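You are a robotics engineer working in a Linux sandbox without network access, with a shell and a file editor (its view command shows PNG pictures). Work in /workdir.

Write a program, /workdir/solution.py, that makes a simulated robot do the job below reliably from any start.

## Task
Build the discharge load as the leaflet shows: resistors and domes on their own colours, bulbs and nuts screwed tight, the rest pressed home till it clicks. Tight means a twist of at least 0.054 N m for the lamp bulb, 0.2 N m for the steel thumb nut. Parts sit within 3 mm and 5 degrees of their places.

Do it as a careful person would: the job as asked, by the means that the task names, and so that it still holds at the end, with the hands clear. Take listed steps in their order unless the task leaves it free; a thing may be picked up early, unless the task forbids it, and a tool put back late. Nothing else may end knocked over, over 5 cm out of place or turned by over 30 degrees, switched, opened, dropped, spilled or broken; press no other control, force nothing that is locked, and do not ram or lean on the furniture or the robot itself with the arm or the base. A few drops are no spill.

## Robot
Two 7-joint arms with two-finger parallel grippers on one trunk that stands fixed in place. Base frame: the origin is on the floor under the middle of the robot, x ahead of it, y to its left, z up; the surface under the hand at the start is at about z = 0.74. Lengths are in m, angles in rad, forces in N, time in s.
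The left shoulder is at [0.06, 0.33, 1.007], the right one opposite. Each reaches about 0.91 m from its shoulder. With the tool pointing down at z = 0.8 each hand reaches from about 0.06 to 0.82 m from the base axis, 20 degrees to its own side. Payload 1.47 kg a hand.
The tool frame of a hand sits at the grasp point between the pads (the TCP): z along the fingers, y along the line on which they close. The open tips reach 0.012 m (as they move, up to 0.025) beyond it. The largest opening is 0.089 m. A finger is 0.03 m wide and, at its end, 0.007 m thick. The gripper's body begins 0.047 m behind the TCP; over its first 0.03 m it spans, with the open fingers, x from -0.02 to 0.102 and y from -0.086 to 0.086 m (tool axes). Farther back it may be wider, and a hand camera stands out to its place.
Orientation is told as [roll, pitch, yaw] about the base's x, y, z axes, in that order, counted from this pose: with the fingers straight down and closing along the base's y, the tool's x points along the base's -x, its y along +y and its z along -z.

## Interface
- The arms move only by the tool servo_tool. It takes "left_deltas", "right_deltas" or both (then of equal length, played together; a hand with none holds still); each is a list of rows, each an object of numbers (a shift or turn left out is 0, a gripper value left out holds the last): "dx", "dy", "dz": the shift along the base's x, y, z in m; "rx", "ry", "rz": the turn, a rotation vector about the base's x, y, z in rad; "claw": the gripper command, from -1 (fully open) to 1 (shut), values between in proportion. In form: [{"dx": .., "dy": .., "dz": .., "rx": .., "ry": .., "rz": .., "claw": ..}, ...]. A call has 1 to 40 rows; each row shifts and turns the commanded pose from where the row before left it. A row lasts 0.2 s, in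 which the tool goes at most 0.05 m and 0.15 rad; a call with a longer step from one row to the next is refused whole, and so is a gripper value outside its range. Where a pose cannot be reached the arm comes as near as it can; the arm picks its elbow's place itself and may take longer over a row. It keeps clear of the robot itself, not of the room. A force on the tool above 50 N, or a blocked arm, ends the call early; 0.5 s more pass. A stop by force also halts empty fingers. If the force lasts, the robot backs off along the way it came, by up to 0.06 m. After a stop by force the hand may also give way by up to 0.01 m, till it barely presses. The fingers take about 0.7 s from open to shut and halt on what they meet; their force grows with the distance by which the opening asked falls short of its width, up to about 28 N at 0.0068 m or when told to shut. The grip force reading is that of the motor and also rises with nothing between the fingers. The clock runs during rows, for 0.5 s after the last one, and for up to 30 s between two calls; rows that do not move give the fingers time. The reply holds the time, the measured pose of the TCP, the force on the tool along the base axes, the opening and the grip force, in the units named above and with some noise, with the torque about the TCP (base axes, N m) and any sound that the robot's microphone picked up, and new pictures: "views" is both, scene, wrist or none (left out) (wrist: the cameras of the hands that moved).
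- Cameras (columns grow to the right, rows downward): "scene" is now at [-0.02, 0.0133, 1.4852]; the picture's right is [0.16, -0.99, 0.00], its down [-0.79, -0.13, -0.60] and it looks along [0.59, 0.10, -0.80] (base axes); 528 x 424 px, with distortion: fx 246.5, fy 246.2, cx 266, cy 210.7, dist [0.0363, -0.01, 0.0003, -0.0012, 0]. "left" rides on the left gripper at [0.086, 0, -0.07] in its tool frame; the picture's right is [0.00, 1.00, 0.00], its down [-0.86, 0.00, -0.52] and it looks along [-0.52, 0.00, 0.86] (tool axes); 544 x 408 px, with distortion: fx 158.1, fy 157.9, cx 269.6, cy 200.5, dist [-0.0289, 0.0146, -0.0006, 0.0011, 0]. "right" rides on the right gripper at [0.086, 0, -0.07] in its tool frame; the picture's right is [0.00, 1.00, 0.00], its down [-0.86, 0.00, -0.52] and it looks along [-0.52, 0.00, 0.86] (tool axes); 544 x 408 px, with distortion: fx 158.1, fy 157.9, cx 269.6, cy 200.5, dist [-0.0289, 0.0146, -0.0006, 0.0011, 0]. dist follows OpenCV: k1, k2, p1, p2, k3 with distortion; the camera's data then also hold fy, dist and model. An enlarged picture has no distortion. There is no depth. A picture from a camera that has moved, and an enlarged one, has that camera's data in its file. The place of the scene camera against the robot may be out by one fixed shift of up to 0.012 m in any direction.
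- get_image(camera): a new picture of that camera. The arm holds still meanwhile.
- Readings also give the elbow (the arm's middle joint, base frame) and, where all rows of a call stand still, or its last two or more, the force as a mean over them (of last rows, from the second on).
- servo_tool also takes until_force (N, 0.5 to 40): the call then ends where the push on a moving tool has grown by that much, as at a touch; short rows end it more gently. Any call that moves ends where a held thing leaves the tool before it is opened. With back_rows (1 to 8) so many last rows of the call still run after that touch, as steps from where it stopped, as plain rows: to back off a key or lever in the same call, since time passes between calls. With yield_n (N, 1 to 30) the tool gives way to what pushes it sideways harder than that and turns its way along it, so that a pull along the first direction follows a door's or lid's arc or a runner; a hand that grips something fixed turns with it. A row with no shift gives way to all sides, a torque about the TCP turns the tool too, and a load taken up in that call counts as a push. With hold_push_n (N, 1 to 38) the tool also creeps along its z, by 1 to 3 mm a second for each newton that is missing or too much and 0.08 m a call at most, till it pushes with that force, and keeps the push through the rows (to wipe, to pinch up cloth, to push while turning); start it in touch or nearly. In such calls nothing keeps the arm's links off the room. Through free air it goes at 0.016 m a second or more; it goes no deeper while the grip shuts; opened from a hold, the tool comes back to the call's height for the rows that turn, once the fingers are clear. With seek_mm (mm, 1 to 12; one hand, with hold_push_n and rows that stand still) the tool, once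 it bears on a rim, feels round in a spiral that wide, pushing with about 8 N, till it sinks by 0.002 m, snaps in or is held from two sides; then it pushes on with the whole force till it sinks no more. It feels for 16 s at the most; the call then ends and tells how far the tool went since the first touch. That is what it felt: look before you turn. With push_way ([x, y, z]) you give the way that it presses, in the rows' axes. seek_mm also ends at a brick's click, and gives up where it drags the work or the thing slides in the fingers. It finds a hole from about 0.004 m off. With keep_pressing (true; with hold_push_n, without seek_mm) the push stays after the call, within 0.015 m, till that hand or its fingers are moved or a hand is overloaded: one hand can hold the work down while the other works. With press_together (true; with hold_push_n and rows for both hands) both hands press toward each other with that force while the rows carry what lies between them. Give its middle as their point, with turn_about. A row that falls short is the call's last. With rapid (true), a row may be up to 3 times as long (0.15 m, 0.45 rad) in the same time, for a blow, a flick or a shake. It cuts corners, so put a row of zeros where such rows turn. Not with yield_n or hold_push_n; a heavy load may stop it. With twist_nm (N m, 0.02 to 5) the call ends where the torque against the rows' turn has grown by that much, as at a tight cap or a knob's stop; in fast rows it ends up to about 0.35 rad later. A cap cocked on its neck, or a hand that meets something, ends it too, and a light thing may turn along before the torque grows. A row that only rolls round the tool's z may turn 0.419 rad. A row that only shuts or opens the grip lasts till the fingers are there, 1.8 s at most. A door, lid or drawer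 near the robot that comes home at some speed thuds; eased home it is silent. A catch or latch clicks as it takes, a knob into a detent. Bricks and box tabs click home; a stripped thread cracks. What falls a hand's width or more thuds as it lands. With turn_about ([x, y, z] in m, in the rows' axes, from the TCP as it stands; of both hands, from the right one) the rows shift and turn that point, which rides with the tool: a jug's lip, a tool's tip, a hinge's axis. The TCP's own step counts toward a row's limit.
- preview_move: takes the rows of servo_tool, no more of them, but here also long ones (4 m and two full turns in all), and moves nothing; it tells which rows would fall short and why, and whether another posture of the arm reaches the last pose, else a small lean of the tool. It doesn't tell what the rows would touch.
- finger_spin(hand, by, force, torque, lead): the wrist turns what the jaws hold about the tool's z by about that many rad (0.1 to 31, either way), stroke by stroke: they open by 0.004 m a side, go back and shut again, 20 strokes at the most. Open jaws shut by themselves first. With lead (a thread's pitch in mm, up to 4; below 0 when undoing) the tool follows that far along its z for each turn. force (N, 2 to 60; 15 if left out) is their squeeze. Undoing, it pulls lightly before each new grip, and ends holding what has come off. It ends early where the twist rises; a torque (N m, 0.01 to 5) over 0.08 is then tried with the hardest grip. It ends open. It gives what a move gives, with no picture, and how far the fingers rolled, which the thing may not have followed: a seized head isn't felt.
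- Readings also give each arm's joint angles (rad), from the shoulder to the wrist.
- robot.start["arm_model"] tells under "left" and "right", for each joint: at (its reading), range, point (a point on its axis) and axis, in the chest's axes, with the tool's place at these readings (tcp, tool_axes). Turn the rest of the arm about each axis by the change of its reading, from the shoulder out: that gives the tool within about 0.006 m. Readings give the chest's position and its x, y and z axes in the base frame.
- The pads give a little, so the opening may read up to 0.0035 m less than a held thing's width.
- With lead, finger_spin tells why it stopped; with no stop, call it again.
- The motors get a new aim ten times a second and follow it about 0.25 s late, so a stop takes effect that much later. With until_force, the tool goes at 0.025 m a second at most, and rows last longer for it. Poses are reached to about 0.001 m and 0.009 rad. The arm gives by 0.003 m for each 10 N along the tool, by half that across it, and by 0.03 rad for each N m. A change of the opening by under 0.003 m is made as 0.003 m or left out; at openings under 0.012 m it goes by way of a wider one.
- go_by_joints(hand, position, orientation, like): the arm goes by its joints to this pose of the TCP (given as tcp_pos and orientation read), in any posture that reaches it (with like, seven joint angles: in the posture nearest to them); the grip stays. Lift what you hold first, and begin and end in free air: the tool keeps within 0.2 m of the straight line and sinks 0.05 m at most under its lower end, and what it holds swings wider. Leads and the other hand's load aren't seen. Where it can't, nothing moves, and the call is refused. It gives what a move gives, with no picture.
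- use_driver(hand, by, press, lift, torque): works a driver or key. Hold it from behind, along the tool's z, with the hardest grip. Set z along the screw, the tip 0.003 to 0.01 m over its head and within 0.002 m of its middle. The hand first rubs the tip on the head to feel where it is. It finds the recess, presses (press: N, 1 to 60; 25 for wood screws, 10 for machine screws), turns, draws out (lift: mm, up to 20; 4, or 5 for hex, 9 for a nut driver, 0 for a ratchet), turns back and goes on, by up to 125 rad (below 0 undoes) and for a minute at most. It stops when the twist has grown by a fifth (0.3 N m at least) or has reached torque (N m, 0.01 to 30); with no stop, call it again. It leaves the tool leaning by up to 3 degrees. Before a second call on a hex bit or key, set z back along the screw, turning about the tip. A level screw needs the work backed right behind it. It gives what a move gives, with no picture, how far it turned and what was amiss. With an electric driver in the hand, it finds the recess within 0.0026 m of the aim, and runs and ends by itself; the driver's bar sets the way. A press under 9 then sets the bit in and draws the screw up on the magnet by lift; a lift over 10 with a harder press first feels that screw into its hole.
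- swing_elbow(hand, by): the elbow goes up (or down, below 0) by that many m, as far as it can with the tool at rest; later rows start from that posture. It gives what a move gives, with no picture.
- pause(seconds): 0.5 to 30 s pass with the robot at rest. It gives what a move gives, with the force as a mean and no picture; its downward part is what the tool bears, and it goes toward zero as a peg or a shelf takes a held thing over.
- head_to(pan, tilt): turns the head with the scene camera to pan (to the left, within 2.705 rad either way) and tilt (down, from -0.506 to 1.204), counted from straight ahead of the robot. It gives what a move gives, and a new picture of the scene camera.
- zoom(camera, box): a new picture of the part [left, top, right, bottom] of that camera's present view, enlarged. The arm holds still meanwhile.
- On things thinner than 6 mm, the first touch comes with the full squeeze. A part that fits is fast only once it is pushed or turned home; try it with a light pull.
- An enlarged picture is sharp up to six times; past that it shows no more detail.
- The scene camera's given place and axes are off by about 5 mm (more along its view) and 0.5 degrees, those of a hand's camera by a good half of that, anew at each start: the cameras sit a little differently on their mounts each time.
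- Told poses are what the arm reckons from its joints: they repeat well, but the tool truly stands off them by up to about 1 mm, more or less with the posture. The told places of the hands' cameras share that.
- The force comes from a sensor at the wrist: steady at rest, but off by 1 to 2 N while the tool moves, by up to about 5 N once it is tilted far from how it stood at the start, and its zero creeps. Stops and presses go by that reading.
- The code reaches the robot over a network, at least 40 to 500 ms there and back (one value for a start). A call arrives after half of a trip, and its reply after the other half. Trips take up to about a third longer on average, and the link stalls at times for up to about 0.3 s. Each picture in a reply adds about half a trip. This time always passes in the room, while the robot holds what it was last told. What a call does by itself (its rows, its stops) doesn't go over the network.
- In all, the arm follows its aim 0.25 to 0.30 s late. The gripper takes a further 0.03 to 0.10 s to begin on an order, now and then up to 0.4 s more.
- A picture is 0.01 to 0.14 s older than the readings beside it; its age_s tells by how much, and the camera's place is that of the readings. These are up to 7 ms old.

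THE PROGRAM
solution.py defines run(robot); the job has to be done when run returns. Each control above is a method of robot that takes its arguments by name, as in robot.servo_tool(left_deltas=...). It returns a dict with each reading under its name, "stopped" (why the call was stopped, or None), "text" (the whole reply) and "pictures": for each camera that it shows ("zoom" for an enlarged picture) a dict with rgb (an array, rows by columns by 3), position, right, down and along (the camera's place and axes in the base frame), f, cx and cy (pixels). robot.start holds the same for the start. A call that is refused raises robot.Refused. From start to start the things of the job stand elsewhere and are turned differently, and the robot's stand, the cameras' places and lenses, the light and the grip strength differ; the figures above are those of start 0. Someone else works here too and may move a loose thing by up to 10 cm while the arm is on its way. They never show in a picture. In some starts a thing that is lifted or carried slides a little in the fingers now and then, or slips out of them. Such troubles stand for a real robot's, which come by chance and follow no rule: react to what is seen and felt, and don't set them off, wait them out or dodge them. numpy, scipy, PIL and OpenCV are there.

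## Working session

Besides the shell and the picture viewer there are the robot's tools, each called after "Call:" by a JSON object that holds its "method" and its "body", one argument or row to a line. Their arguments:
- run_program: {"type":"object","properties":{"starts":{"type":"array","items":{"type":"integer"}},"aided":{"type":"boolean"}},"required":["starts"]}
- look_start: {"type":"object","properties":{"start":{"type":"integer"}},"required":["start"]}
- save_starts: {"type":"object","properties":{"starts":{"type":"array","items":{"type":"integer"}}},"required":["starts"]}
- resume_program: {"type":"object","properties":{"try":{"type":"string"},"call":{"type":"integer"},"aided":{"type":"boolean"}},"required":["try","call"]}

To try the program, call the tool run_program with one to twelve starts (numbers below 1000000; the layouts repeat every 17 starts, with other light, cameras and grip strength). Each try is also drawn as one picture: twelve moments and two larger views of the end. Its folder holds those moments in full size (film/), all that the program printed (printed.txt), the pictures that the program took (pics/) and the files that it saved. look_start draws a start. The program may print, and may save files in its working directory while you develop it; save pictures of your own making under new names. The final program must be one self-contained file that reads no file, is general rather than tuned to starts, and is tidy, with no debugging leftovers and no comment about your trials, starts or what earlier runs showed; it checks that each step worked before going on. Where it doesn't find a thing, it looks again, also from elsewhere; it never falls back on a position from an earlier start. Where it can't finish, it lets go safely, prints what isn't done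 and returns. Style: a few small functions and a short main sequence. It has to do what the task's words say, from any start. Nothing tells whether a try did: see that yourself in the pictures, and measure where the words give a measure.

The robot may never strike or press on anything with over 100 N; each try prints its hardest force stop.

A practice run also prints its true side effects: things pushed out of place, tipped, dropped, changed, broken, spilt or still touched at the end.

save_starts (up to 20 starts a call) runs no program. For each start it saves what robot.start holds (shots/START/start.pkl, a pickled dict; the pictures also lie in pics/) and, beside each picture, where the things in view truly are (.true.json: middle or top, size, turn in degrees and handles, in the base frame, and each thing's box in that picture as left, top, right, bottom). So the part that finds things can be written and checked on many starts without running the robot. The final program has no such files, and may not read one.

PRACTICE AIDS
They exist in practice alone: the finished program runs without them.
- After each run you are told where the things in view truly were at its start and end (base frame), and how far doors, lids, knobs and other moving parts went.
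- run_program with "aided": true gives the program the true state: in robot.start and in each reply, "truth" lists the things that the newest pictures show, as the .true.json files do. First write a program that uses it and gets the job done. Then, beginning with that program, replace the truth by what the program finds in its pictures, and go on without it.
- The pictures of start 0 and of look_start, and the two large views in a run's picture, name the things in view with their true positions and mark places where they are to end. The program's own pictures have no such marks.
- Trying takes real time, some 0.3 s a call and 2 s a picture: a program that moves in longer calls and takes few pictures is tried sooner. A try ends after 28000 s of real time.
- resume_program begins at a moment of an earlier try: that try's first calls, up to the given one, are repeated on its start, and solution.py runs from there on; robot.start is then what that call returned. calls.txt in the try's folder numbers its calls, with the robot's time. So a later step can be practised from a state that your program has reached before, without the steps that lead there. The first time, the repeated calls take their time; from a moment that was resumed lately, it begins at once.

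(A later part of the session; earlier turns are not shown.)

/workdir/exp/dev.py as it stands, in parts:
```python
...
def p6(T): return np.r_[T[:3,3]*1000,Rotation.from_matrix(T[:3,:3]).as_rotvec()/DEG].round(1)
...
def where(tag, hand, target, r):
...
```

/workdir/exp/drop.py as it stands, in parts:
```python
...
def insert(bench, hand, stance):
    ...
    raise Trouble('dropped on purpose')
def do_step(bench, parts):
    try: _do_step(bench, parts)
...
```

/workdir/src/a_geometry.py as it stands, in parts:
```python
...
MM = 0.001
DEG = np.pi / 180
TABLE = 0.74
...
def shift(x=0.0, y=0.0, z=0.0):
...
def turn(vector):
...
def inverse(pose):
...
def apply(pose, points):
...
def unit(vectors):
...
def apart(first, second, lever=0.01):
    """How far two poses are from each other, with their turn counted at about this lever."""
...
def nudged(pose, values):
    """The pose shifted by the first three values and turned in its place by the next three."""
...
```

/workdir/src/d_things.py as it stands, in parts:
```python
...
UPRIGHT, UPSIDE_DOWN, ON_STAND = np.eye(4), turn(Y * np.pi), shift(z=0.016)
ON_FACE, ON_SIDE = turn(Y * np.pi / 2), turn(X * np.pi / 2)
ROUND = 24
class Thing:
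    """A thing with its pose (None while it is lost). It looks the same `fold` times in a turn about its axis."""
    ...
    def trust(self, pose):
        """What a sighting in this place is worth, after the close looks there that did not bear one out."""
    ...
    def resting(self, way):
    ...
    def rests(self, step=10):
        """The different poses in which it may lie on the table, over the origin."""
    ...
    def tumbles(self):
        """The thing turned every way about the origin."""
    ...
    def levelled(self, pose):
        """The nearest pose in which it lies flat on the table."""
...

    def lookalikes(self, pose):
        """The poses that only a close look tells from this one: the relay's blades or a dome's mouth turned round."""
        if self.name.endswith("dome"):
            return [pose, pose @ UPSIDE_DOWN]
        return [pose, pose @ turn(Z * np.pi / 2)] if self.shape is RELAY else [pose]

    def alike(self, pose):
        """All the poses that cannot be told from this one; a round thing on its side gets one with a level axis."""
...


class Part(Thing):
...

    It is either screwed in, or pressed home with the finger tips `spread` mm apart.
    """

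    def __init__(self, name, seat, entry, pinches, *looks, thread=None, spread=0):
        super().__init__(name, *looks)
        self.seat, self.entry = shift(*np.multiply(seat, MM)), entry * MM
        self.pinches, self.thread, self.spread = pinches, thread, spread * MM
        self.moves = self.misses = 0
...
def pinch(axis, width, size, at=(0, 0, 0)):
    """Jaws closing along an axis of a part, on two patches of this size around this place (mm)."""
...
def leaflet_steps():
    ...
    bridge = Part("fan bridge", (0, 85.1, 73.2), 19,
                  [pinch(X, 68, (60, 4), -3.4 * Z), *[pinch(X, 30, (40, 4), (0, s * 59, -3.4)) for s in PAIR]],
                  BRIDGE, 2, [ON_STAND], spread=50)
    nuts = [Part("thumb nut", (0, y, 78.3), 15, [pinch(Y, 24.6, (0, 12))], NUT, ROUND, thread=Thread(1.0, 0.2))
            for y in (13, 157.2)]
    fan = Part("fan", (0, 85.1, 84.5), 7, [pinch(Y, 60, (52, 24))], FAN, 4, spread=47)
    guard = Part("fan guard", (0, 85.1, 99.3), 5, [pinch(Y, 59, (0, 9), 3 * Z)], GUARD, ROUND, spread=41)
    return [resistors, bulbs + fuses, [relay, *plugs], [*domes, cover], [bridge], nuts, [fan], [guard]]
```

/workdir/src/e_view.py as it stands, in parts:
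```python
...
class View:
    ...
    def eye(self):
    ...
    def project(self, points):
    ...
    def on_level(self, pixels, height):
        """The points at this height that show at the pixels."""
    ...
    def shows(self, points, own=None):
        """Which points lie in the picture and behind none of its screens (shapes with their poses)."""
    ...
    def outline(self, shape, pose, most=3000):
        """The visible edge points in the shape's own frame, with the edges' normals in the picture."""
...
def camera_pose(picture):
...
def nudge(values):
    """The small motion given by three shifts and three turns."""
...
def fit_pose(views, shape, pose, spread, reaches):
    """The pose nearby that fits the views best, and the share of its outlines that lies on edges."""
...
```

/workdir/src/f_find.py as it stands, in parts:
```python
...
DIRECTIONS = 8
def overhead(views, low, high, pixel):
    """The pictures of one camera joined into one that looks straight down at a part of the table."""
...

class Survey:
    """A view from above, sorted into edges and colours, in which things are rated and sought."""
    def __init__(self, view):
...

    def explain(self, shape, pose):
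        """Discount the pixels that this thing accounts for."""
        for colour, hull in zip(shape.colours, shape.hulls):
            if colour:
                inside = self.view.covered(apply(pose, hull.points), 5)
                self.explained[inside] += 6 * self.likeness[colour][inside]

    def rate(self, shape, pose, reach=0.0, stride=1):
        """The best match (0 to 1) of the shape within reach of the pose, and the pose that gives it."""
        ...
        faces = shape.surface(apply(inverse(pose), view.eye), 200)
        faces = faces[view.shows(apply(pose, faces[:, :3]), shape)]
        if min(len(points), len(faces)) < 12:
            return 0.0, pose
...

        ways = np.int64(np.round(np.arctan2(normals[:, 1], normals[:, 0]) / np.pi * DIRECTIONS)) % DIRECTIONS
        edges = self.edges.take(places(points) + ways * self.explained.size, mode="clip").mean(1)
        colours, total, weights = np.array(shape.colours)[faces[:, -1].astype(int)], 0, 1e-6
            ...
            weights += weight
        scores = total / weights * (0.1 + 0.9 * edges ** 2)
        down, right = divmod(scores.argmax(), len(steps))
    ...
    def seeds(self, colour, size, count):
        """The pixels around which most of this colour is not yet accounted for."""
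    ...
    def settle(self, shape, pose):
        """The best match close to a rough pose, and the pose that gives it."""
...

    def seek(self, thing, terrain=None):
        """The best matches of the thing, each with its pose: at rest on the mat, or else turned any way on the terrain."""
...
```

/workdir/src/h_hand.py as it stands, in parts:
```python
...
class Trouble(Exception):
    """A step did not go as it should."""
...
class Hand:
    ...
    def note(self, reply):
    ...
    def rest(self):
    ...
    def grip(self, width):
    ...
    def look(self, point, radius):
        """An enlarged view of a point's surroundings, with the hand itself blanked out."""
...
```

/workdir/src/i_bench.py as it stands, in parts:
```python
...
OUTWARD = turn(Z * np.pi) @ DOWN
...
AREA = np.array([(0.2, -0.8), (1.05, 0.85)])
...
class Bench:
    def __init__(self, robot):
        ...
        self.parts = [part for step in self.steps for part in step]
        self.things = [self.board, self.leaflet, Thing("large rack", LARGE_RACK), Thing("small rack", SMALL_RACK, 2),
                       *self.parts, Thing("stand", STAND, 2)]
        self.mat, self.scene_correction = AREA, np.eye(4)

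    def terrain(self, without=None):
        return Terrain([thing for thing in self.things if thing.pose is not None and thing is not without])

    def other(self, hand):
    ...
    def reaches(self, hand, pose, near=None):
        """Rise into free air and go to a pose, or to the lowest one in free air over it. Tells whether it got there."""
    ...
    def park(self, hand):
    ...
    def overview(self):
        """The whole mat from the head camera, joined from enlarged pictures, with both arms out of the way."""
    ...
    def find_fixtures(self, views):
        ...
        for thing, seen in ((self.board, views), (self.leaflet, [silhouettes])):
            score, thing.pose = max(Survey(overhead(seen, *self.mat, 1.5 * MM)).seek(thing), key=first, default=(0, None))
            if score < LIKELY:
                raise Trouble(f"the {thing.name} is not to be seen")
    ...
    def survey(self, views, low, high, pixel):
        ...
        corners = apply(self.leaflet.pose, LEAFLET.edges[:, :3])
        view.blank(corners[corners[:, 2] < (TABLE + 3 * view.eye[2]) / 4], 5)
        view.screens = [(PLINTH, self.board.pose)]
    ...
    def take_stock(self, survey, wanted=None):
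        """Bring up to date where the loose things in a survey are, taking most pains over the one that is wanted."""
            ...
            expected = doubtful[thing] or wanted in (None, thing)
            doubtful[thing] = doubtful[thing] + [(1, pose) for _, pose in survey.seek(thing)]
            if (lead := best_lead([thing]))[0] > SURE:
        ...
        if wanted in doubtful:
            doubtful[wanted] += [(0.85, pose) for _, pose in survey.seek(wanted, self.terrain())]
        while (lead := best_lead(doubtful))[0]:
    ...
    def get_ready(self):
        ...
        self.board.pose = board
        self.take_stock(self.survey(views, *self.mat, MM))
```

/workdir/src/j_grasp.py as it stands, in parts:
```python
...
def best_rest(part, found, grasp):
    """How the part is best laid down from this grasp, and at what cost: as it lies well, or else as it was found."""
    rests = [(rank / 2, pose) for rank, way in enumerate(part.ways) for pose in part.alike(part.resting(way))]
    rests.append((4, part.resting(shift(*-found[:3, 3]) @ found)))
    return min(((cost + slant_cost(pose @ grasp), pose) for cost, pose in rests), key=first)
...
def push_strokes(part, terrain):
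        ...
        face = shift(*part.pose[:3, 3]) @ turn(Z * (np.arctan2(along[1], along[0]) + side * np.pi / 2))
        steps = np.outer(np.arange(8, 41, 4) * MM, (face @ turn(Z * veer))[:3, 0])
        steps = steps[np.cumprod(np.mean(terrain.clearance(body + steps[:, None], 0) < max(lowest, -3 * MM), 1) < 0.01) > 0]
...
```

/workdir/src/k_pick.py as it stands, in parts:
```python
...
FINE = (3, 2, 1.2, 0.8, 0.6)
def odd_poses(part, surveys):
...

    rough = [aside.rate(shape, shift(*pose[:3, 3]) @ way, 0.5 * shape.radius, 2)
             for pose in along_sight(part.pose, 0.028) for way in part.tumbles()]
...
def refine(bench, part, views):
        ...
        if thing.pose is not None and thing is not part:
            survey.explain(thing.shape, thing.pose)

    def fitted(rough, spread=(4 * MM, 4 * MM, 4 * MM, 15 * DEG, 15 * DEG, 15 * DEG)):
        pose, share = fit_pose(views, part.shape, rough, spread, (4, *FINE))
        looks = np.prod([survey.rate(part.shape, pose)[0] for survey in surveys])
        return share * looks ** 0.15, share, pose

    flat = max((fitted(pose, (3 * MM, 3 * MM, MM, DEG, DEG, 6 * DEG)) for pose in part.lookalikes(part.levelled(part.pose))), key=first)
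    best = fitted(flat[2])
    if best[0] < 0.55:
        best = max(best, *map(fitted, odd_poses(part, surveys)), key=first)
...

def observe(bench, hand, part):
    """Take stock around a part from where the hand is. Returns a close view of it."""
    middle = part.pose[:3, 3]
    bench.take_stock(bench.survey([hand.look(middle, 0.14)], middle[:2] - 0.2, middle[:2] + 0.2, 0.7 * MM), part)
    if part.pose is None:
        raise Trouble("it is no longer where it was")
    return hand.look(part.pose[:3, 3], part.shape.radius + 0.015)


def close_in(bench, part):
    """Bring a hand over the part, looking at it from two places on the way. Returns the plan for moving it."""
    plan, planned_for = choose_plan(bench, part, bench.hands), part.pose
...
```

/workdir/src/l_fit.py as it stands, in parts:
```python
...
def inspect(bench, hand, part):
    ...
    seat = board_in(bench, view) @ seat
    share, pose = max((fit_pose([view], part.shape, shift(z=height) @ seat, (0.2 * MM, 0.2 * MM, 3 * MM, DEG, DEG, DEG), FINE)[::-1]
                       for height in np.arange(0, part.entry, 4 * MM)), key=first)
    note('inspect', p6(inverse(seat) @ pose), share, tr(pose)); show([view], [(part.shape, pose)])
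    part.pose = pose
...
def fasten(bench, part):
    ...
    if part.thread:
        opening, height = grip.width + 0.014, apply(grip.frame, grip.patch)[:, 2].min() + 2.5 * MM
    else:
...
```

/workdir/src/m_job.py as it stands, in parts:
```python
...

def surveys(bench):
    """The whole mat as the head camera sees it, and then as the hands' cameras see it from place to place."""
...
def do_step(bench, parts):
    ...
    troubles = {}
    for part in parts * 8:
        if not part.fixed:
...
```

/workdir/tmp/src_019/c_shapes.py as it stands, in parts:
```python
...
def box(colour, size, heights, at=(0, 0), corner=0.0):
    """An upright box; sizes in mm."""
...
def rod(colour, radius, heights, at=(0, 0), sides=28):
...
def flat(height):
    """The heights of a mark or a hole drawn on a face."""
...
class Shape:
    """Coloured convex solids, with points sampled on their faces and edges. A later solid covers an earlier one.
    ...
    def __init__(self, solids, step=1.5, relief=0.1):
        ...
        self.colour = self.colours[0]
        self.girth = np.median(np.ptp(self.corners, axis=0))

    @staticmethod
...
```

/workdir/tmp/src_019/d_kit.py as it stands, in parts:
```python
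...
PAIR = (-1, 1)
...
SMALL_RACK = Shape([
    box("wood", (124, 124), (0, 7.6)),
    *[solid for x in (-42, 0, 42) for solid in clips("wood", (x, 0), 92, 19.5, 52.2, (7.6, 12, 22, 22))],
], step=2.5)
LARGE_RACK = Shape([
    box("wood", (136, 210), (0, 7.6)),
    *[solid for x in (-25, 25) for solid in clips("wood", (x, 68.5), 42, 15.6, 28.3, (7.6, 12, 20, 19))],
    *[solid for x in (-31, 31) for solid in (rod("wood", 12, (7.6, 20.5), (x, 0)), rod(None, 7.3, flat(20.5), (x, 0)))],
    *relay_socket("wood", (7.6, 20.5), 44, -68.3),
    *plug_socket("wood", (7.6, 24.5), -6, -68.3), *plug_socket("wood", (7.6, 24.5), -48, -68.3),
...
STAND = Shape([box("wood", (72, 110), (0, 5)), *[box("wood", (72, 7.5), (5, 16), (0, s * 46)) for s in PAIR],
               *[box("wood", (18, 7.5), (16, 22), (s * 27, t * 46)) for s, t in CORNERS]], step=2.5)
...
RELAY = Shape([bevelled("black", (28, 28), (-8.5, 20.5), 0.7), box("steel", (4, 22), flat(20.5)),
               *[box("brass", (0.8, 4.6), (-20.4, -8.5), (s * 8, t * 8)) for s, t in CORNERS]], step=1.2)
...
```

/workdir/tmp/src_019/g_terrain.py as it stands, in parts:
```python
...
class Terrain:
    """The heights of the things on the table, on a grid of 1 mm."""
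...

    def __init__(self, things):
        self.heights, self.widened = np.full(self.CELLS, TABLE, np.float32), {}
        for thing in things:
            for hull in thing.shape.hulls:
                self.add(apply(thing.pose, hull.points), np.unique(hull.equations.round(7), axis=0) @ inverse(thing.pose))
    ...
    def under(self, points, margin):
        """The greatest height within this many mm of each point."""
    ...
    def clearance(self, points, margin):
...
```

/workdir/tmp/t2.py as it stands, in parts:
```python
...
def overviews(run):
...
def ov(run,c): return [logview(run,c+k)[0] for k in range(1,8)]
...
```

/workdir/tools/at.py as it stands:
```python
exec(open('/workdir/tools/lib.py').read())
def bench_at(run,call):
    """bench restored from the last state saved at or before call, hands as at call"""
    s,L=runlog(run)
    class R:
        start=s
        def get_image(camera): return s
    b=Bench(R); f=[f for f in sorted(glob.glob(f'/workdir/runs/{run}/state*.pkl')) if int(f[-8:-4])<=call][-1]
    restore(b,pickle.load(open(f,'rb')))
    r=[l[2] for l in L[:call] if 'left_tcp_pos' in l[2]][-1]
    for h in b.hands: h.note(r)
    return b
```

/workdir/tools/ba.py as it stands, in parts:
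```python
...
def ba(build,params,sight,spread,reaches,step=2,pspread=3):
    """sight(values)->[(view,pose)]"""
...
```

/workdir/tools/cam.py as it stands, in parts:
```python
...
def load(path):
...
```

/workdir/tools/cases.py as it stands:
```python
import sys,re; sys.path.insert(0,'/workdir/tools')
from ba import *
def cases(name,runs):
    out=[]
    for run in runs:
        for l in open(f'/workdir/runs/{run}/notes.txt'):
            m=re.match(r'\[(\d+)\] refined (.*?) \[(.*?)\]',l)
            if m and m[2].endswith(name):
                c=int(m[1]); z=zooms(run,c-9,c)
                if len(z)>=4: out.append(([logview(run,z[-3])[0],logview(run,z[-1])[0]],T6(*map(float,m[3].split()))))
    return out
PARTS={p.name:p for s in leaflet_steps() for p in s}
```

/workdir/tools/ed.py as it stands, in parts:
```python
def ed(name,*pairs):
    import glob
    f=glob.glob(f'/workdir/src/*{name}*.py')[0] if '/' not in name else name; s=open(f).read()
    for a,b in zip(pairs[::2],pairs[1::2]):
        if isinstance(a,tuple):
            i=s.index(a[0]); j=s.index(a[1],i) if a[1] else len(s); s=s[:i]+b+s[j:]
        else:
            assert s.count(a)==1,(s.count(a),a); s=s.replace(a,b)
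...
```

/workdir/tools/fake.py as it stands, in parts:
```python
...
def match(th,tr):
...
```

View /workdir/tmp/a.png

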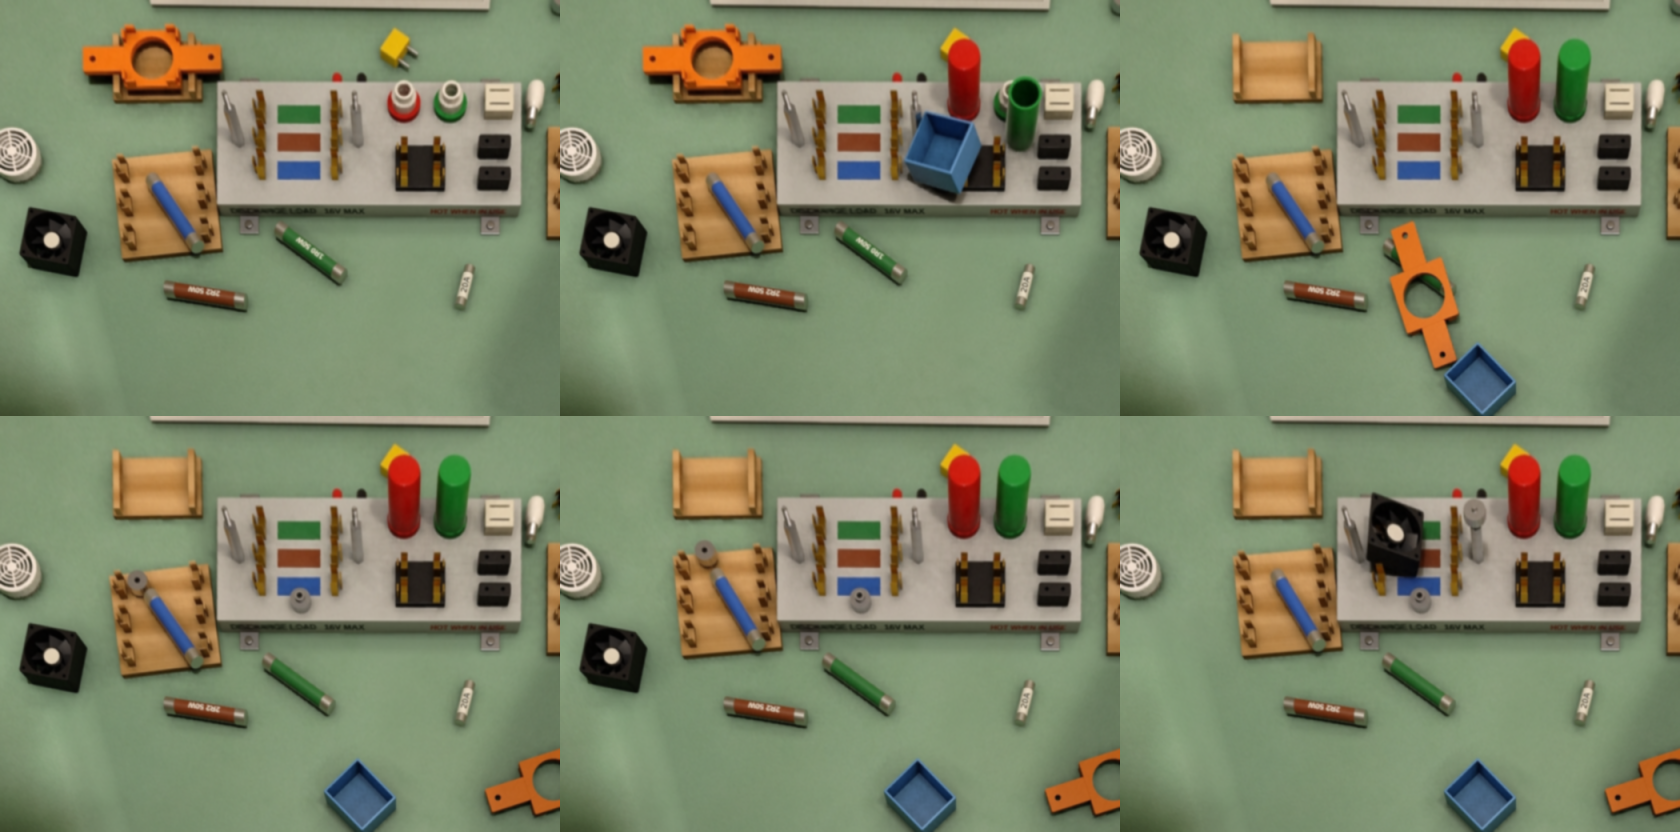

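```bash
cd /workdir && cat > tmp/t4.py <<'E'
exec(open('tools/at.py').read())
run='020_start55'; L=runlog(run)[1]; out=[]
for P,lo,hi in (((.47,.1,.753),1110,1828),((.603,.05,.818),872,1828)):
  c=[]
  for z in zooms(run,lo,hi):
    p=L[z-1][2]['pictures']['zoom']; T=camera_pose(p); q=apply(inverse(T),P); uv=q[:2]/q[2]*p['f']+(p['cx'],p['cy'])
    if q[2]>0 and 40<uv[0]<500 and 40<uv[1]<370: c.append((p['f']/q[2]*(1 if lo>1000 else 1.2-unit(T[:3,3]-P)[2]),z))
  for s,z in sorted(c)[-4:]:
    v=logview(run,z)[0]; uv=v.project(np.array(P)); n=int(0.045*v.focal/np.linalg.norm(v.eye-P))
    out.append(cv2.resize(cv2.getRectSubPix(np.uint8(np.clip(v.rgb,0,255))[...,::-1].copy(),(n,n),tuple(uv)),(300,300),interpolation=cv2.INTER_CUBIC)); print(z,end=' ')
mont(out,'tmp/a.png',4)
E
python tmp/t4.py; awk -F'[][]' '$2>=660 && $2<=781' runs/020_start55/notes.txt | grep "at grasp" | sed 's/  */ /g' | cut -c1-60; sed -n 20,50p tools/ba.py; python -c "
import json
for t in json.load(open('/workdir/shots/0/pics/000_scene.true.json'))['things']:
  if 'nut' in t['name'] or 'guard' in t['name']: print(t)"
```

```text
1410 1467 1591 1783 998 995 968 872 [672] at grasp [ 1.4 0.6 -2.7 0.2 0.3 -0.1] [-0.297 0.531 0.
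[719] at grasp [ -0.1 -0.1 -15.3 -0.2 0. 0. ] [-0.003 0.417 
[735] at grasp [-0.6 0.6 0.2 0.2 0.3 -0. ] [ 0.347 0.447 -0.
[755] at grasp [-1.3 0.8 -8.5 -0.1 -0.2 -0.2] [-0.037 0.449 
[780] at grasp [-2. 0.4 -3.5 0. 0. 0. ] [-0.124 0.515 -0.035
        dV=[np.concatenate([s[1] for s in build(P({**params,k:params[k]+1e-3*pspread}))])*MM-V for k in keys]
        varied=[sight((x+1e-3*e)*spread) for e in np.eye(len(x))]
        J=[];G=[];W=[];sh=[]
        for k,(v,T) in enumerate(sight(x*spread)):
            e=S.outline(apply(inverse(T),v.eye)); e=e[v.shows(apply(T,e[:,:3]))]; pts=e[:,:3]
            if len(e)<5: continue
            px=v.project(apply(T,pts)); nr=unit(v.project(apply(T,pts+e[:,3:6]*1e-4))-px)[:,::-1]*(1,-1)
            scale=v.focal*MM/np.linalg.norm(apply(T,pts.mean(0))-v.eye); w=max(reach*scale,2); gap,clear=v.find_edges(px,nr,w)
            o=first[e[:,-1].astype(int)]; ia=o+e[:,12].astype(int); ib=o+e[:,13].astype(int); t=e[:,14:15]
            mv=[v.project(apply(u[k][1],pts))-px for u in varied]+[v.project(apply(T,pts+d[ia]*(1-t)+d[ib]*t))-px for d in dV]
            J.append((np.array(mv)*nr).sum(2).T*1e3/w); G.append(gap/w); W.append(clear); sh.append(np.mean(clear*np.exp(-(gap/max(.6*scale,1.2))**2)))
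        J,G,W=map(np.concatenate,(J,G,W)); c=np.zeros(J.shape[1])
        for tol in (.8,.5,.35,.35):
            tr=W/(1+((G-J@c)/tol)**2)**2; c=np.linalg.solve(J.T*tr@J+np.eye(len(c)),J.T@(tr*G)-np.r_[x,dp])
        x=x+c[:len(x)]; dp=dp+c[len(x):]
    params=P(zip(keys,p0+dp*pspread))
    print(' '.join(f'{k}={v:.2f}' for k,v in params.items())); print('shares',np.array(sh))
    return params,x*spread
{'name': 'fan guard', 'centre': [0.678, 0.549, 0.748], 'size': [0.059, 0.059, 0.016], 'yaw': 71.0, 'tilt': 0, 'foot_top_z': [0.74, 0.756], 'box': [160, 160, 172, 171]}
{'name': 'steel thumb nut', 'centre': [0.746, -0.063, 0.746], 'size': [0.025, 0.025, 0.013], 'yaw': -144.0, 'tilt': 0, 'foot_top_z': [0.74, 0.753], 'box': [310, 169, 316, 175]}
{'name': 'steel thumb nut', 'centre': [0.623, -0.36, 0.746], 'size': [0.025, 0.025, 0.013], 'yaw': -1.0, 'tilt': 0, 'foot_top_z': [0.74, 0.753], 'box': [386, 201, 394, 208]}
```

View /workdir/tmp/a.png

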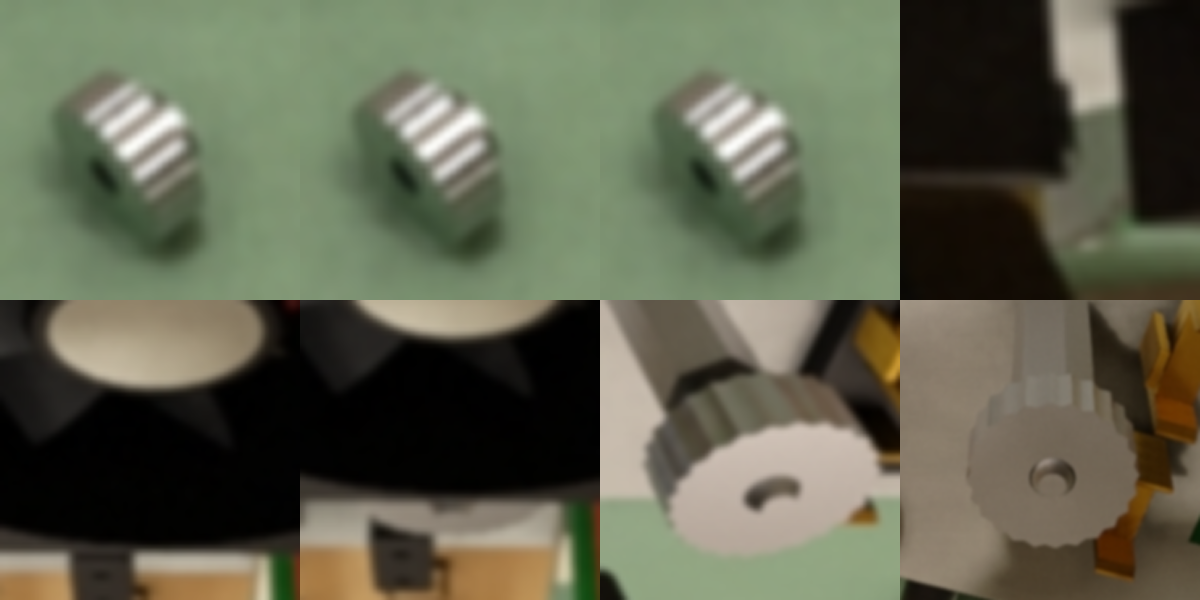

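```bash
cd /workdir && cat > tmp/t5.py <<'E'
import sys; sys.path.insert(0,'tools')
from cases import *
def cases2(name,run,lo=0,hi=1e9):
    out=[]
    for l in open(f'/workdir/runs/{run}/notes.txt'):
        m=re.match(r'\[(\d+)\] refined (.*?) \[(.*?)\]',l)
        if m and m[2].endswith(name) and lo<=int(m[1])<=hi:
            z=zooms(run,0,int(m[1])); out.append(([logview(run,z[-2])[0],logview(run,z[-1])[0]],T6(*map(float,m[3].split()))))
    return out
C=cases('nut',['018_start53','016_start58'])+cases2('nut','020_start55',0,650)+cases2('nut','020_start55',830,860)
def sight(x): return [(v,nudged(T,x[6*k:6*k+6])) for k,(vs,T) in enumerate(C) for v in vs]
p,x=ba(lambda p:[rod('steel',p.r,(p.b,6.5)),rod('shade',p.h,flat(6.5),sides=12)],dict(r=12.3,b=-2.5,h=3.2),sight,([2*MM]*3+[DEG]*3)*len(C),(2,1.5,1,.8,.6),step=1)
print([round((T[2,3]+x[6*k+2])*1000,1) for k,(vs,T) in enumerate(C)])
C=cases2('cover','020_start55',380,460)
C=[(vs,T if T[2,2]<0 else T@UPSIDE_DOWN) for vs,T in C]
p,x=ba(lambda p:[box('sky',(p.a,p.b),(-16.2,p.t)),box('sky',(p.c,p.d),flat(-16.2))],dict(a=57.2,b=66,t=16.2,c=53,d=62),sight,([2*MM]*3+[DEG]*3)*len(C),(1.2,1,.8,.6),step=2)
run='020_start55'
v=overhead([logview(run,933+k)[0] for k in range(1,8)],np.array([.54,.075]),np.array([.6,.135]),0.15*MM)
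mont([draw(v,[],1)]+[draw(v,[],1) for v in C[0][0]],'tmp/a.png',3)
E
python tmp/t5.py
```

```text
r=12.26 b=-2.51 h=3.36
shares [0.78 0.72 0.75 0.75 0.77 0.72 0.77 0.7  0.87 0.72 0.78 0.71 0.8  0.75 0.81 0.65 0.81 0.79 0.78 0.73]
[np.float64(746.5), np.float64(747.7), np.float64(746.3), np.float64(746.5), np.float64(746.6), np.float64(746.3), np.float64(746.5), np.float64(746.5), np.float64(754.4), np.float64(754.9)]
a=57.21 b=66.19 t=15.35 c=52.18 d=61.21
shares [0.83 0.9  0.81 0.86 0.87 0.84 0.86 0.86 0.84 0.78 0.74 0.78]
```

View /workdir/tmp/a.png

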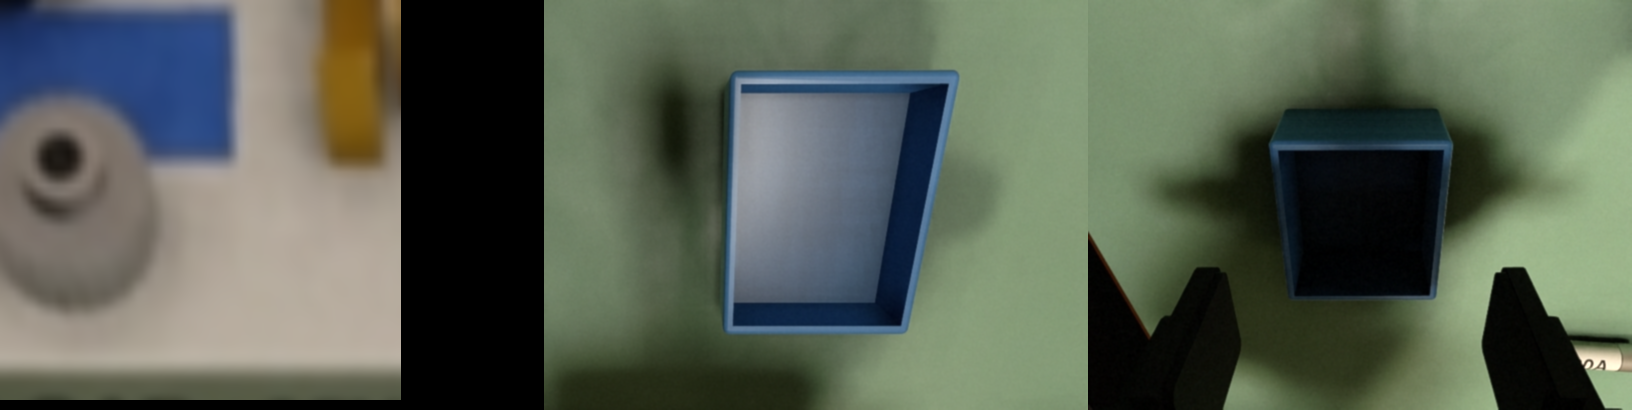

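```bash
cd /workdir && python - <<'E'
import sys; sys.path.insert(0,'tools')
from ed import ed
ed('d_kit',
('NUT = ','FAN = '),
'''NUT = Shape([rod("steel", 12.3, (-2.5, 6.5)), rod("steel", 6, (-6.5, -2.5)),
             *[rod("shade", 3.2, flat(s * 6.5), sides=12) for s in PAIR]], step=1.2)
COVER = Shape([box("sky", (57.2, 66.1), (-16, 16)), box(None, (52.2, 61.2), flat(-16))], step=2)
''')
ed('d_things',
'ON_FACE, ON_SIDE = turn(Y * np.pi / 2), turn(X * np.pi / 2)','ON_FACE, ON_SIDE, TIPPING = turn(Y * np.pi / 2), turn(X * np.pi / 2), turn(Y * np.pi / 3)',
('    def lookalikes','    def alike'),
'''    def lookalikes(self, pose):
        """This pose, and the one that only a close look tells from it."""
        return pose, pose @ (turn(Z * np.pi / 2) if self.shape is RELAY else UPSIDE_DOWN)

''',
'''    It is either screwed in, or pressed home with the finger tips `spread` mm apart.
''','''    It is either screwed in, or pressed home with the finger tips `spread` mm apart. When it lies upside down, it is
    turned over by setting it down in the `halfway` pose.
''',
'thread=None, spread=0):','thread=None, spread=0, halfway=ON_FACE):',
'self.pinches, self.thread, self.spread = pinches, thread, spread * MM','self.pinches, self.thread, self.spread, self.halfway = pinches, thread, spread * MM, halfway',
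'''[pinch(X, 68, (60, 4), -3.4 * Z), *[pinch(X, 30, (40, 4), (0, s * 59, -3.4)) for s in PAIR]],''',
'''[pinch(X, 68, (60, 4), -3.4 * Z), *[pinch(X, 30, (40, 4), (0, s * 59, -3.4)) for s in PAIR],
                   *[pinch(Y, 68, (12, 9), (s * 26, 0, 0)) for s in PAIR]],''',
'[ON_STAND], spread=50)','[UPRIGHT, ON_STAND], spread=50, halfway=TIPPING)',
'[pinch(Y, 24.6, (0, 12))]','[pinch(Y, 24.6, (0, 9), 2 * Z)]',
'GUARD, ROUND, spread=41)','GUARD, ROUND, spread=41, halfway=TIPPING)')
ed('g_terrain','def __init__(self, things):','def __init__(self, things, solids=None):','in thing.shape.hulls:','in thing.shape.hulls[:solids]:',
'for thing in things:','for thing in (thing for thing in things if thing.pose is not None):')
ed('f_find',
'def explain(self, shape, pose):','def explain(self, shape, pose, weight=6):','+= 6 * self','+= weight * self',
'''        faces = faces[view.shows(apply(pose, faces[:, :3]), shape)]
''','''        faces = faces[shown := view.shows(apply(pose, faces[:, :3]), shape)]
''',
'(0.1 + 0.9 * edges ** 2)','(0.1 + 0.9 * edges ** 2) * min(1, shown.mean() / 0.6)',
('    def seek',''),
'''    def seek(self, thing, ground, anyhow=False):
        """The best matches of the thing, each with its pose: on the ground at rest, or else turned any way."""
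        shape, view, found = thing.shape, self.view, []
        for pixel in self.seeds(shape.colour, shape.girth, 4 if anyhow else 6):
            sight = view.on_level(pixel, TABLE + np.arange(110, 0, -4)[:, None] * MM)
            thickness = np.ptp(shape.corners, axis=0).min()
            places = sight[list({np.argmax(ground.clearance(sight, margin) < thickness / 2 + 4 * MM)
                                 for margin in (0, 12 * anyhow)})]
            if anyhow:
                poses = [shift(*place) @ way for place in places for way in thing.tumbles()]
            else:
                lift = ground.under(places[0], 0) - TABLE
                poses = [shift(*view.on_level(pixel, rest[2, 3] + lift)[:2], lift) @ rest for rest in thing.rests()]
            rough = [self.rate(shape, pose, 0.5 * shape.radius + 3 * MM, 2 + int(shape.radius / self.pixel / 50))
                     for pose in poses]
            found += [self.settle(shape, pose) for score, pose in sorted(rough, key=first)[-2 - len(poses) // 120:]
                      if score > 0.08]
        return found
''')
ed('i_bench',
'''        self.things = [self.board, self.leaflet, Thing("large rack", LARGE_RACK), Thing("small rack", SMALL_RACK, 2),
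                       *self.parts, Thing("stand", STAND, 2)]
        self.mat, self.scene_correction = AREA, np.eye(4)
''','''        self.racks = [Thing("large rack", LARGE_RACK), Thing("small rack", SMALL_RACK, 2)]
        self.things = [self.board, self.leaflet, *self.racks, *self.parts, Thing("stand", STAND, 2)]
        self.mat, self.scene_correction, self.first_sight = AREA, np.eye(4), None
''',
'if thing.pose is not None and thing is not without]','if thing is not without]',
'''            score, thing.pose = max(Survey(overhead(seen, *self.mat, 1.5 * MM)).seek(thing), key=first, default=(0, None))
''','''            matches = Survey(overhead(seen, *self.mat, 1.5 * MM)).seek(thing, Terrain([]))
            score, thing.pose = max(matches, key=first, default=(0, None))
''',
'3 * view.eye[2]) / 4], 5)','3 * view.eye[2]) / 4], int(0.012 / pixel))',
'survey.seek(thing)]','survey.seek(thing, Terrain(self.racks, solids=1))]',
'survey.seek(wanted, self.terrain())]','survey.seek(wanted, self.terrain(), anyhow=True)]',
'''        self.take_stock(self.survey(views, *self.mat, MM))
''','''        survey = self.survey(views, *self.mat, MM)
        self.first_sight = survey.view.rgb
        self.take_stock(survey)
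''')
ed('j_grasp','enumerate(part.ways) for pose in part.alike(part.resting(way))]','enumerate([*part.ways, part.halfway])\n             for pose in part.alike(part.resting(way))]',
'rests.append((4, ','rests.append((6, ',
'np.arange(8, 41, 4) * MM','np.arange(8, 41 if body[:, 2].min() < TABLE + 4 * MM else 17, 4) * MM')
ed('k_pick',
'survey.explain(thing.shape, thing.pose)','survey.explain(thing.shape, thing.pose, weight=1.5 if thing is bench.board else 6)',
'''    def fitted(rough,''','''    def extent(pose):
        return sum(len(view.outline(part.shape, pose)[0]) for view in views) + 1

    def fitted(rough,''',
'return share * looks ** 0.15, share, pose','return share * looks ** 0.15 * min(extent(pose) / expected, 1.6) ** 0.3, share, pose',
'''    flat = max((fitted(pose, (3 * MM, 3 * MM, MM, DEG, DEG, 6 * DEG)) for pose in part.lookalikes(part.levelled(part.pose))), key=first)
    best = fitted(flat[2])
''','''    expected = extent(part.pose)
    flat = max((fitted(part.levelled(pose), (3 * MM, 3 * MM, MM, DEG, DEG, 6 * DEG)) for pose in part.lookalikes(part.pose)), key=first)
    best = max(map(fitted, (flat[2], *part.lookalikes(part.pose))), key=first)
''',
('def observe','def close_in'),
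'''def observe(bench, hand, part):
    """Take stock around a part, unless it lies on the board, from where the hand is. Returns a close view of it."""
    middle = part.pose[:3, 3]
    if Terrain([bench.board], solids=1).under(middle, 0) < TABLE + MM:
        bench.take_stock(bench.survey([hand.look(middle, 0.14)], middle[:2] - 0.2, middle[:2] + 0.2, 0.7 * MM), part)
    if part.pose is None:
        raise Trouble("it is no longer where it was")
    return hand.look(part.pose[:3, 3], part.shape.radius + 0.02)


''',
'@ way, 0.5 * shape.radius, 2)','@ way, 0.022, 2)')
ed('l_fit',
'apply(grip.frame, grip.patch)[:, 2].min() + 2.5 * MM','apply(grip.frame, grip.patch)[:, 2].min() - 0.5 * MM',
('    share, pose = max((fit_pose([view], part.shape, shift(z=height)',"    note('inspect'"),
'''    fits = []
    for height, (roll, pitch) in itertools.product(np.arange(0, part.entry, 4 * MM), ((0, 0), (5, 0), (-5, 0), (0, 5), (0, -5))):
        pose, share = fit_pose([view], part.shape, seat @ nudge((0, 0, height - 0.01, roll * DEG, pitch * DEG, 0)) @ shift(z=0.01),
                               (0.2 * MM, 0.2 * MM, 3 * MM, DEG, DEG, DEG), FINE)
        fits.append((share - 0.02 * abs(roll + pitch), pose))
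    share, pose = max(fits, key=first)
''')
ed('m_job',('def surveys','def do_step'),
'''def sight_fallen(bench, part, survey):
    """The best match of a part that fell, among what has changed in the head camera's survey since the start."""
    change = np.linalg.norm(np.log((survey.view.rgb + 20) / (bench.first_sight + 20)), axis=2)
    survey.explained = survey.likeness["mat"] + np.where(cv2.blur(change, (7, 7)) > 0.13, 0.04, 4)
    for thing in bench.things:
        if thing.pose is not None and thing not in (part, bench.board):
            survey.explain(thing.shape, thing.pose)
    matches = survey.seek(part, Terrain([])) + survey.seek(part, bench.terrain(without=part), anyhow=True)
    return max(((score * part.trust(pose), pose) for score, pose in matches), key=first, default=(0, None))


def sightings(bench, part):
    """Where a part seems to be, and how surely: to the head camera, then to the hands' cameras from place to place."""
    def sighting(survey):
        part.pose, part.score = None, 0
        bench.take_stock(survey, part)
        return part.score, part.pose

    survey = bench.survey(bench.overview(), *bench.mat, MM)
    from_head = sighting(survey)
    yield from_head if part.found is None else sight_fallen(bench, part, survey)
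    yield from_head
    for y, x in itertools.product(np.arange(bench.mat[0, 1] + 0.1, bench.wall - 0.1, 0.2), (0.4, 0.67)):
        hand, middle = bench.hands[int(y < 0)], np.array([x + 0.07, y])
        bench.park(bench.other(hand))
        if bench.reaches(hand, shift(x, y, TABLE + 0.17) @ turn(-Y * 0.4) @ OUTWARD):
            yield sighting(bench.survey([hand.look((*middle, TABLE), 0.22)], middle - 0.3, middle + 0.3, MM))


def search(bench, part):
    """Look for a lost part until it is plainly seen, or else go by the best sighting."""
    best = 0, None
    for sighting in sightings(bench, part):
        best = max(best, sighting, key=first); note('search', sighting[1] is not None and p6(sighting[1]), float(sighting[0]))
        if best[0] > 0.3:
            break
    part.pose = best[1]
    if part.pose is None:
        raise Trouble("it is nowhere to be seen")


''',
'for part in parts * 8:','for _, part, _ in itertools.product(range(3), parts, range(4)):')
E
cat > tmp/t6.py <<'E'
__name__='x'; exec(open('tmp/t2.py').read())
ims=[]
for run,c,ks in (('020_start53',119,[0]),('020_start53',872,[4,6]),('020_start53',1000,[7,9]),('020_start55',243,[11,12]),('020_start55',476,[13]),('020_start55',651,[14,15]),('020_start55',933,[15,16]),('020_start55',1234,[17,15])):
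    b=bench_at(run,c); b.first_sight=overhead(ov(run,overviews(run)[1]),*b.mat,MM).rgb; S=b.survey(ov(run,c),*b.mat,MM)
    for k in ks: b.parts[k].pose=None
    for k in ks:
        p=b.parts[k]; t=time.time(); s,p.pose=sight_fallen(b,p,S); print(run,c,p.name,round(s,2),p6(p.pose),round(time.time()-t))
        ims.append(draw(S.view,[(p.shape,p.pose)],2,(300,300)))
mont(ims,'tmp/a.png',5)
E
python tmp/t6.py
```

```text
020_start53 119 green resistor 0.63 [636.75  40.74 774.   -32.07 101.23  94.26] 1
020_start53 872 bulb 0.54 [ 619.58 -175.84  774.     92.05   13.42 -137.76] 1
020_start53 872 fuse 0.51 [ 590.54 -179.68  770.    -32.07  101.23   94.26] 1
020_start53 1000 relay 0.48 [ 594.53 -142.55  802.    -97.86    3.92  146.46] 9
020_start53 1000 link plug 0.75 [ 600.6  -214.9   790.     83.85  -37.1    33.06] 1
020_start55 243 green dome 0.82 [634.51 -74.95 769.02   0.     0.     2.  ] 2
020_start55 243 fuse cover 0.79 [573.77  20.62 782.   156.06 -39.29   6.31] 9
020_start55 476 fan bridge 0.48 [417.87 116.9  761.5   -1.46  -0.32 107.54] 6
020_start55 651 thumb nut 0.65 [543.39 118.08 770.   -29.01   8.24 145.83] 1
020_start55 651 thumb nut 0.52 [622.82 -31.32 798.   -68.35  69.87  68.35] 1
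020_start55 933 thumb nut 0.66 [543.39 118.08 770.   -29.01   8.24 145.83] 1
020_start55 933 fan 0.72 [618.72 149.04 778.    44.95 -24.74 -96.71] 4
020_start55 1234 fan guard 0.86 [589.88  99.29 774.   128.26 102.29 -25.51] 2
020_start55 1234 thumb nut 0.52 [622.82 -31.32 798.   -68.35  69.87  68.35] 1
```

View /workdir/tmp/a.png

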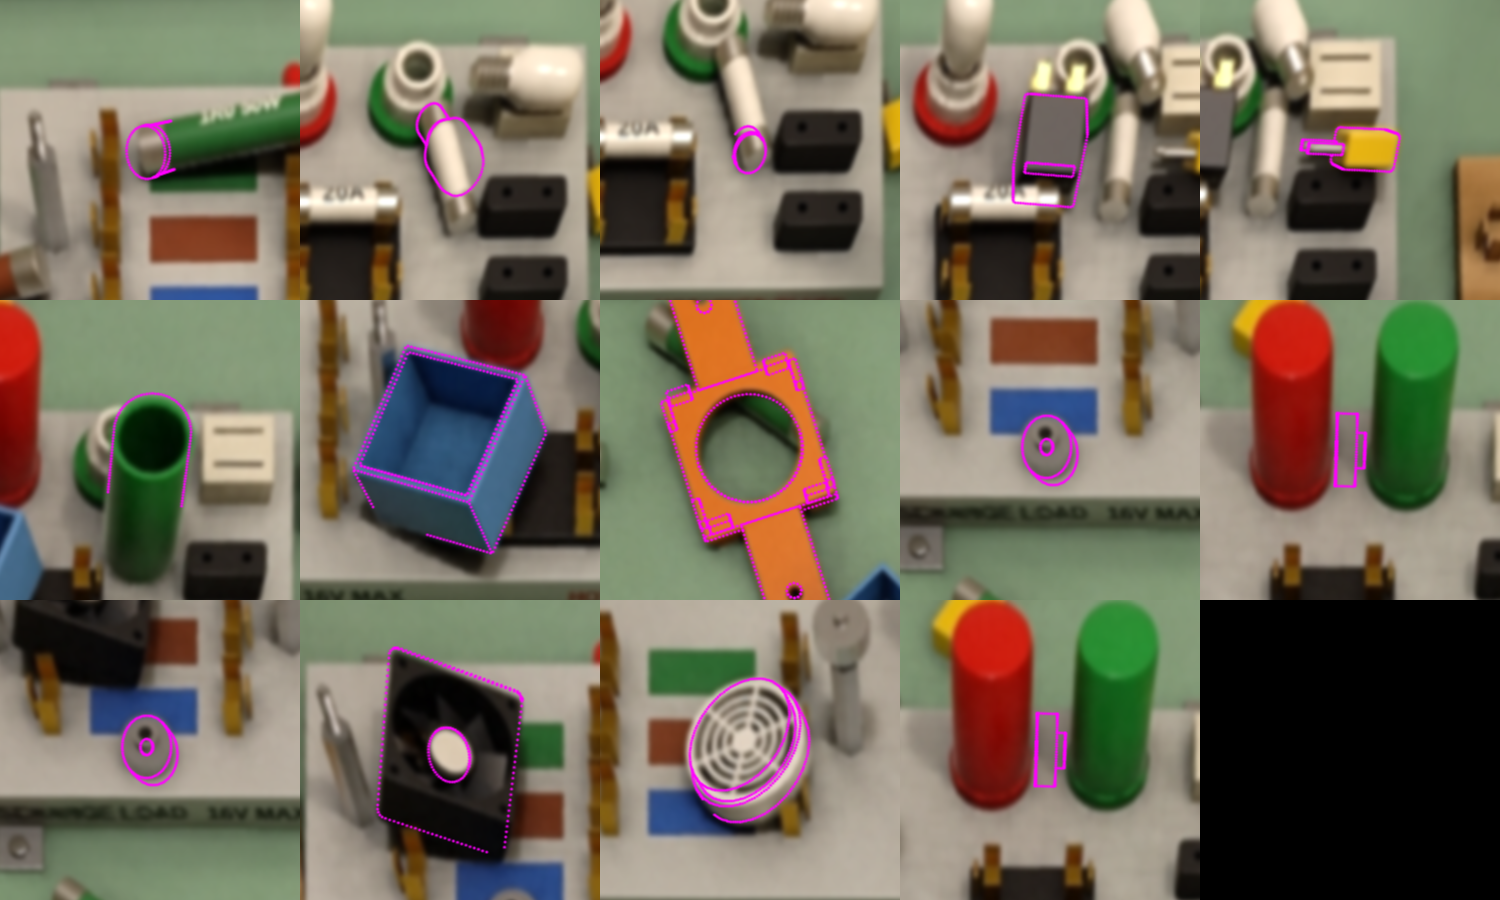

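```bash
cd /workdir && python - <<'E'
import sys; sys.path.insert(0,'tools')
from ed import ed
ed('c_shapes','''        self.girth = np.median(np.ptp(self.corners, axis=0))
''','''        self.thickness, self.girth, _ = np.sort(np.ptp(self.corners, axis=0))
        self.mean_section = ConvexHull(self.corners).area / 4
''')
ed('f_find',
'faces[shown := view.shows','faces[view.shows',
'''        scores = total / weights * (0.1 + 0.9 * edges ** 2) * min(1, shown.mean() / 0.6)
''','''        area = cv2.contourArea(cv2.convexHull(np.float32(view.project(apply(pose, points))))) * pixel ** 2
        scores = total / weights * (0.1 + 0.9 * edges ** 2) * min(1, area / (0.8 * shape.mean_section))
''',
'''            thickness = np.ptp(shape.corners, axis=0).min()
''','','< thickness / 2','< shape.thickness / 2',
'''        """Discount the pixels that this thing accounts for."""
''','''        """Discount the edges and the colours that this thing accounts for."""
        points, normals = self.view.outline(shape, pose)
        for (column, row), way in zip(np.int64(self.view.project(apply(pose, points)) + 0.5), directions(normals)):
            self.edges[(way + np.arange(-1, 2)) % DIRECTIONS, row - 3:row + 4, column - 3:column + 4] *= 0.6
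''',
'''        ways = np.int64(np.round(np.arctan2(normals[:, 1], normals[:, 0]) / np.pi * DIRECTIONS)) % DIRECTIONS
''','','places(points) + ways *','places(points) + directions(normals) *',
'class Survey:','''def directions(normals):
    return np.int64(np.round(np.arctan2(normals[:, 1], normals[:, 0]) / np.pi * DIRECTIONS)) % DIRECTIONS


class Survey:''','4 if anyhow else 6','6')
E
(OMP_NUM_THREADS=1 python tmp/det.py > tmp/d1.txt 2>&1 & OMP_NUM_THREADS=1 python tmp/t6.py; wait); cat tmp/d1.txt | cut -d']' -f3 | tr '\n' '|'
```

```text
020_start53 119 green resistor 0.57 [ 637.89    3.42  782.    120.83   12.92 -120.83] 1
020_start53 872 bulb 0.54 [ 619.58 -175.84  774.     92.05   13.42 -137.76] 2
020_start53 872 fuse 0.32 [ 617.02 -210.58  790.    -60.73   96.51  116.18] 1
020_start53 1000 relay 0.48 [ 594.53 -142.55  802.    -97.86    3.92  146.46] 15
020_start53 1000 link plug 0.75 [ 600.6  -214.9   790.     83.85  -37.1    33.06] 2
020_start55 243 green dome 0.82 [634.51 -74.95 769.02   0.     0.     2.  ] 2
020_start55 243 fuse cover 0.77 [573.77  20.62 782.   156.06 -39.29   6.31] 11
020_start55 476 fan bridge 0.45 [417.69 116.48 762.     0.     0.   108.5 ] 7
020_start55 651 thumb nut 0.65 [543.39 118.08 770.   -29.01   8.24 145.83] 2
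020_start55 651 thumb nut 0.32 [646.1  -96.93 770.   -61.7   73.81  61.7 ] 2
020_start55 933 thumb nut 0.66 [543.39 118.08 770.   -29.01   8.24 145.83] 1
020_start55 933 fan 0.72 [618.72 149.04 778.    44.95 -24.74 -96.71] 8
020_start55 1234 fan guard 0.86 [589.88  99.29 774.   128.26 102.29 -25.51] 3
020_start55 1234 thumb nut 0.38 [587.77  58.15 798.   -72.76  66.98  72.76] 2
 relay:0.41 stand:NONE| green resistor:0.42 fuse:0.42 stand:NONE| green resistor:0.36 stand:NONE| green resistor:0.29 fuse:0.36 fuse:0.29 stand:NONE| fuse:0.40 stand:NONE| brown resistor:NONE stand:NONE| stand:NONE| fuse:0.27 stand:NONE| blue resistor:0.24 stand:NONE| fuse:0.43 stand:NONE| green resistor:0.29 blue resistor:0.36 stand:NONE| stand:NONE| link plug:0.44 stand:NONE| fuse:0.40 relay:0.29 stand:NONE| stand:NONE| bulb:0.28 stand:NONE| link plug:0.30 stand:NONE|
```

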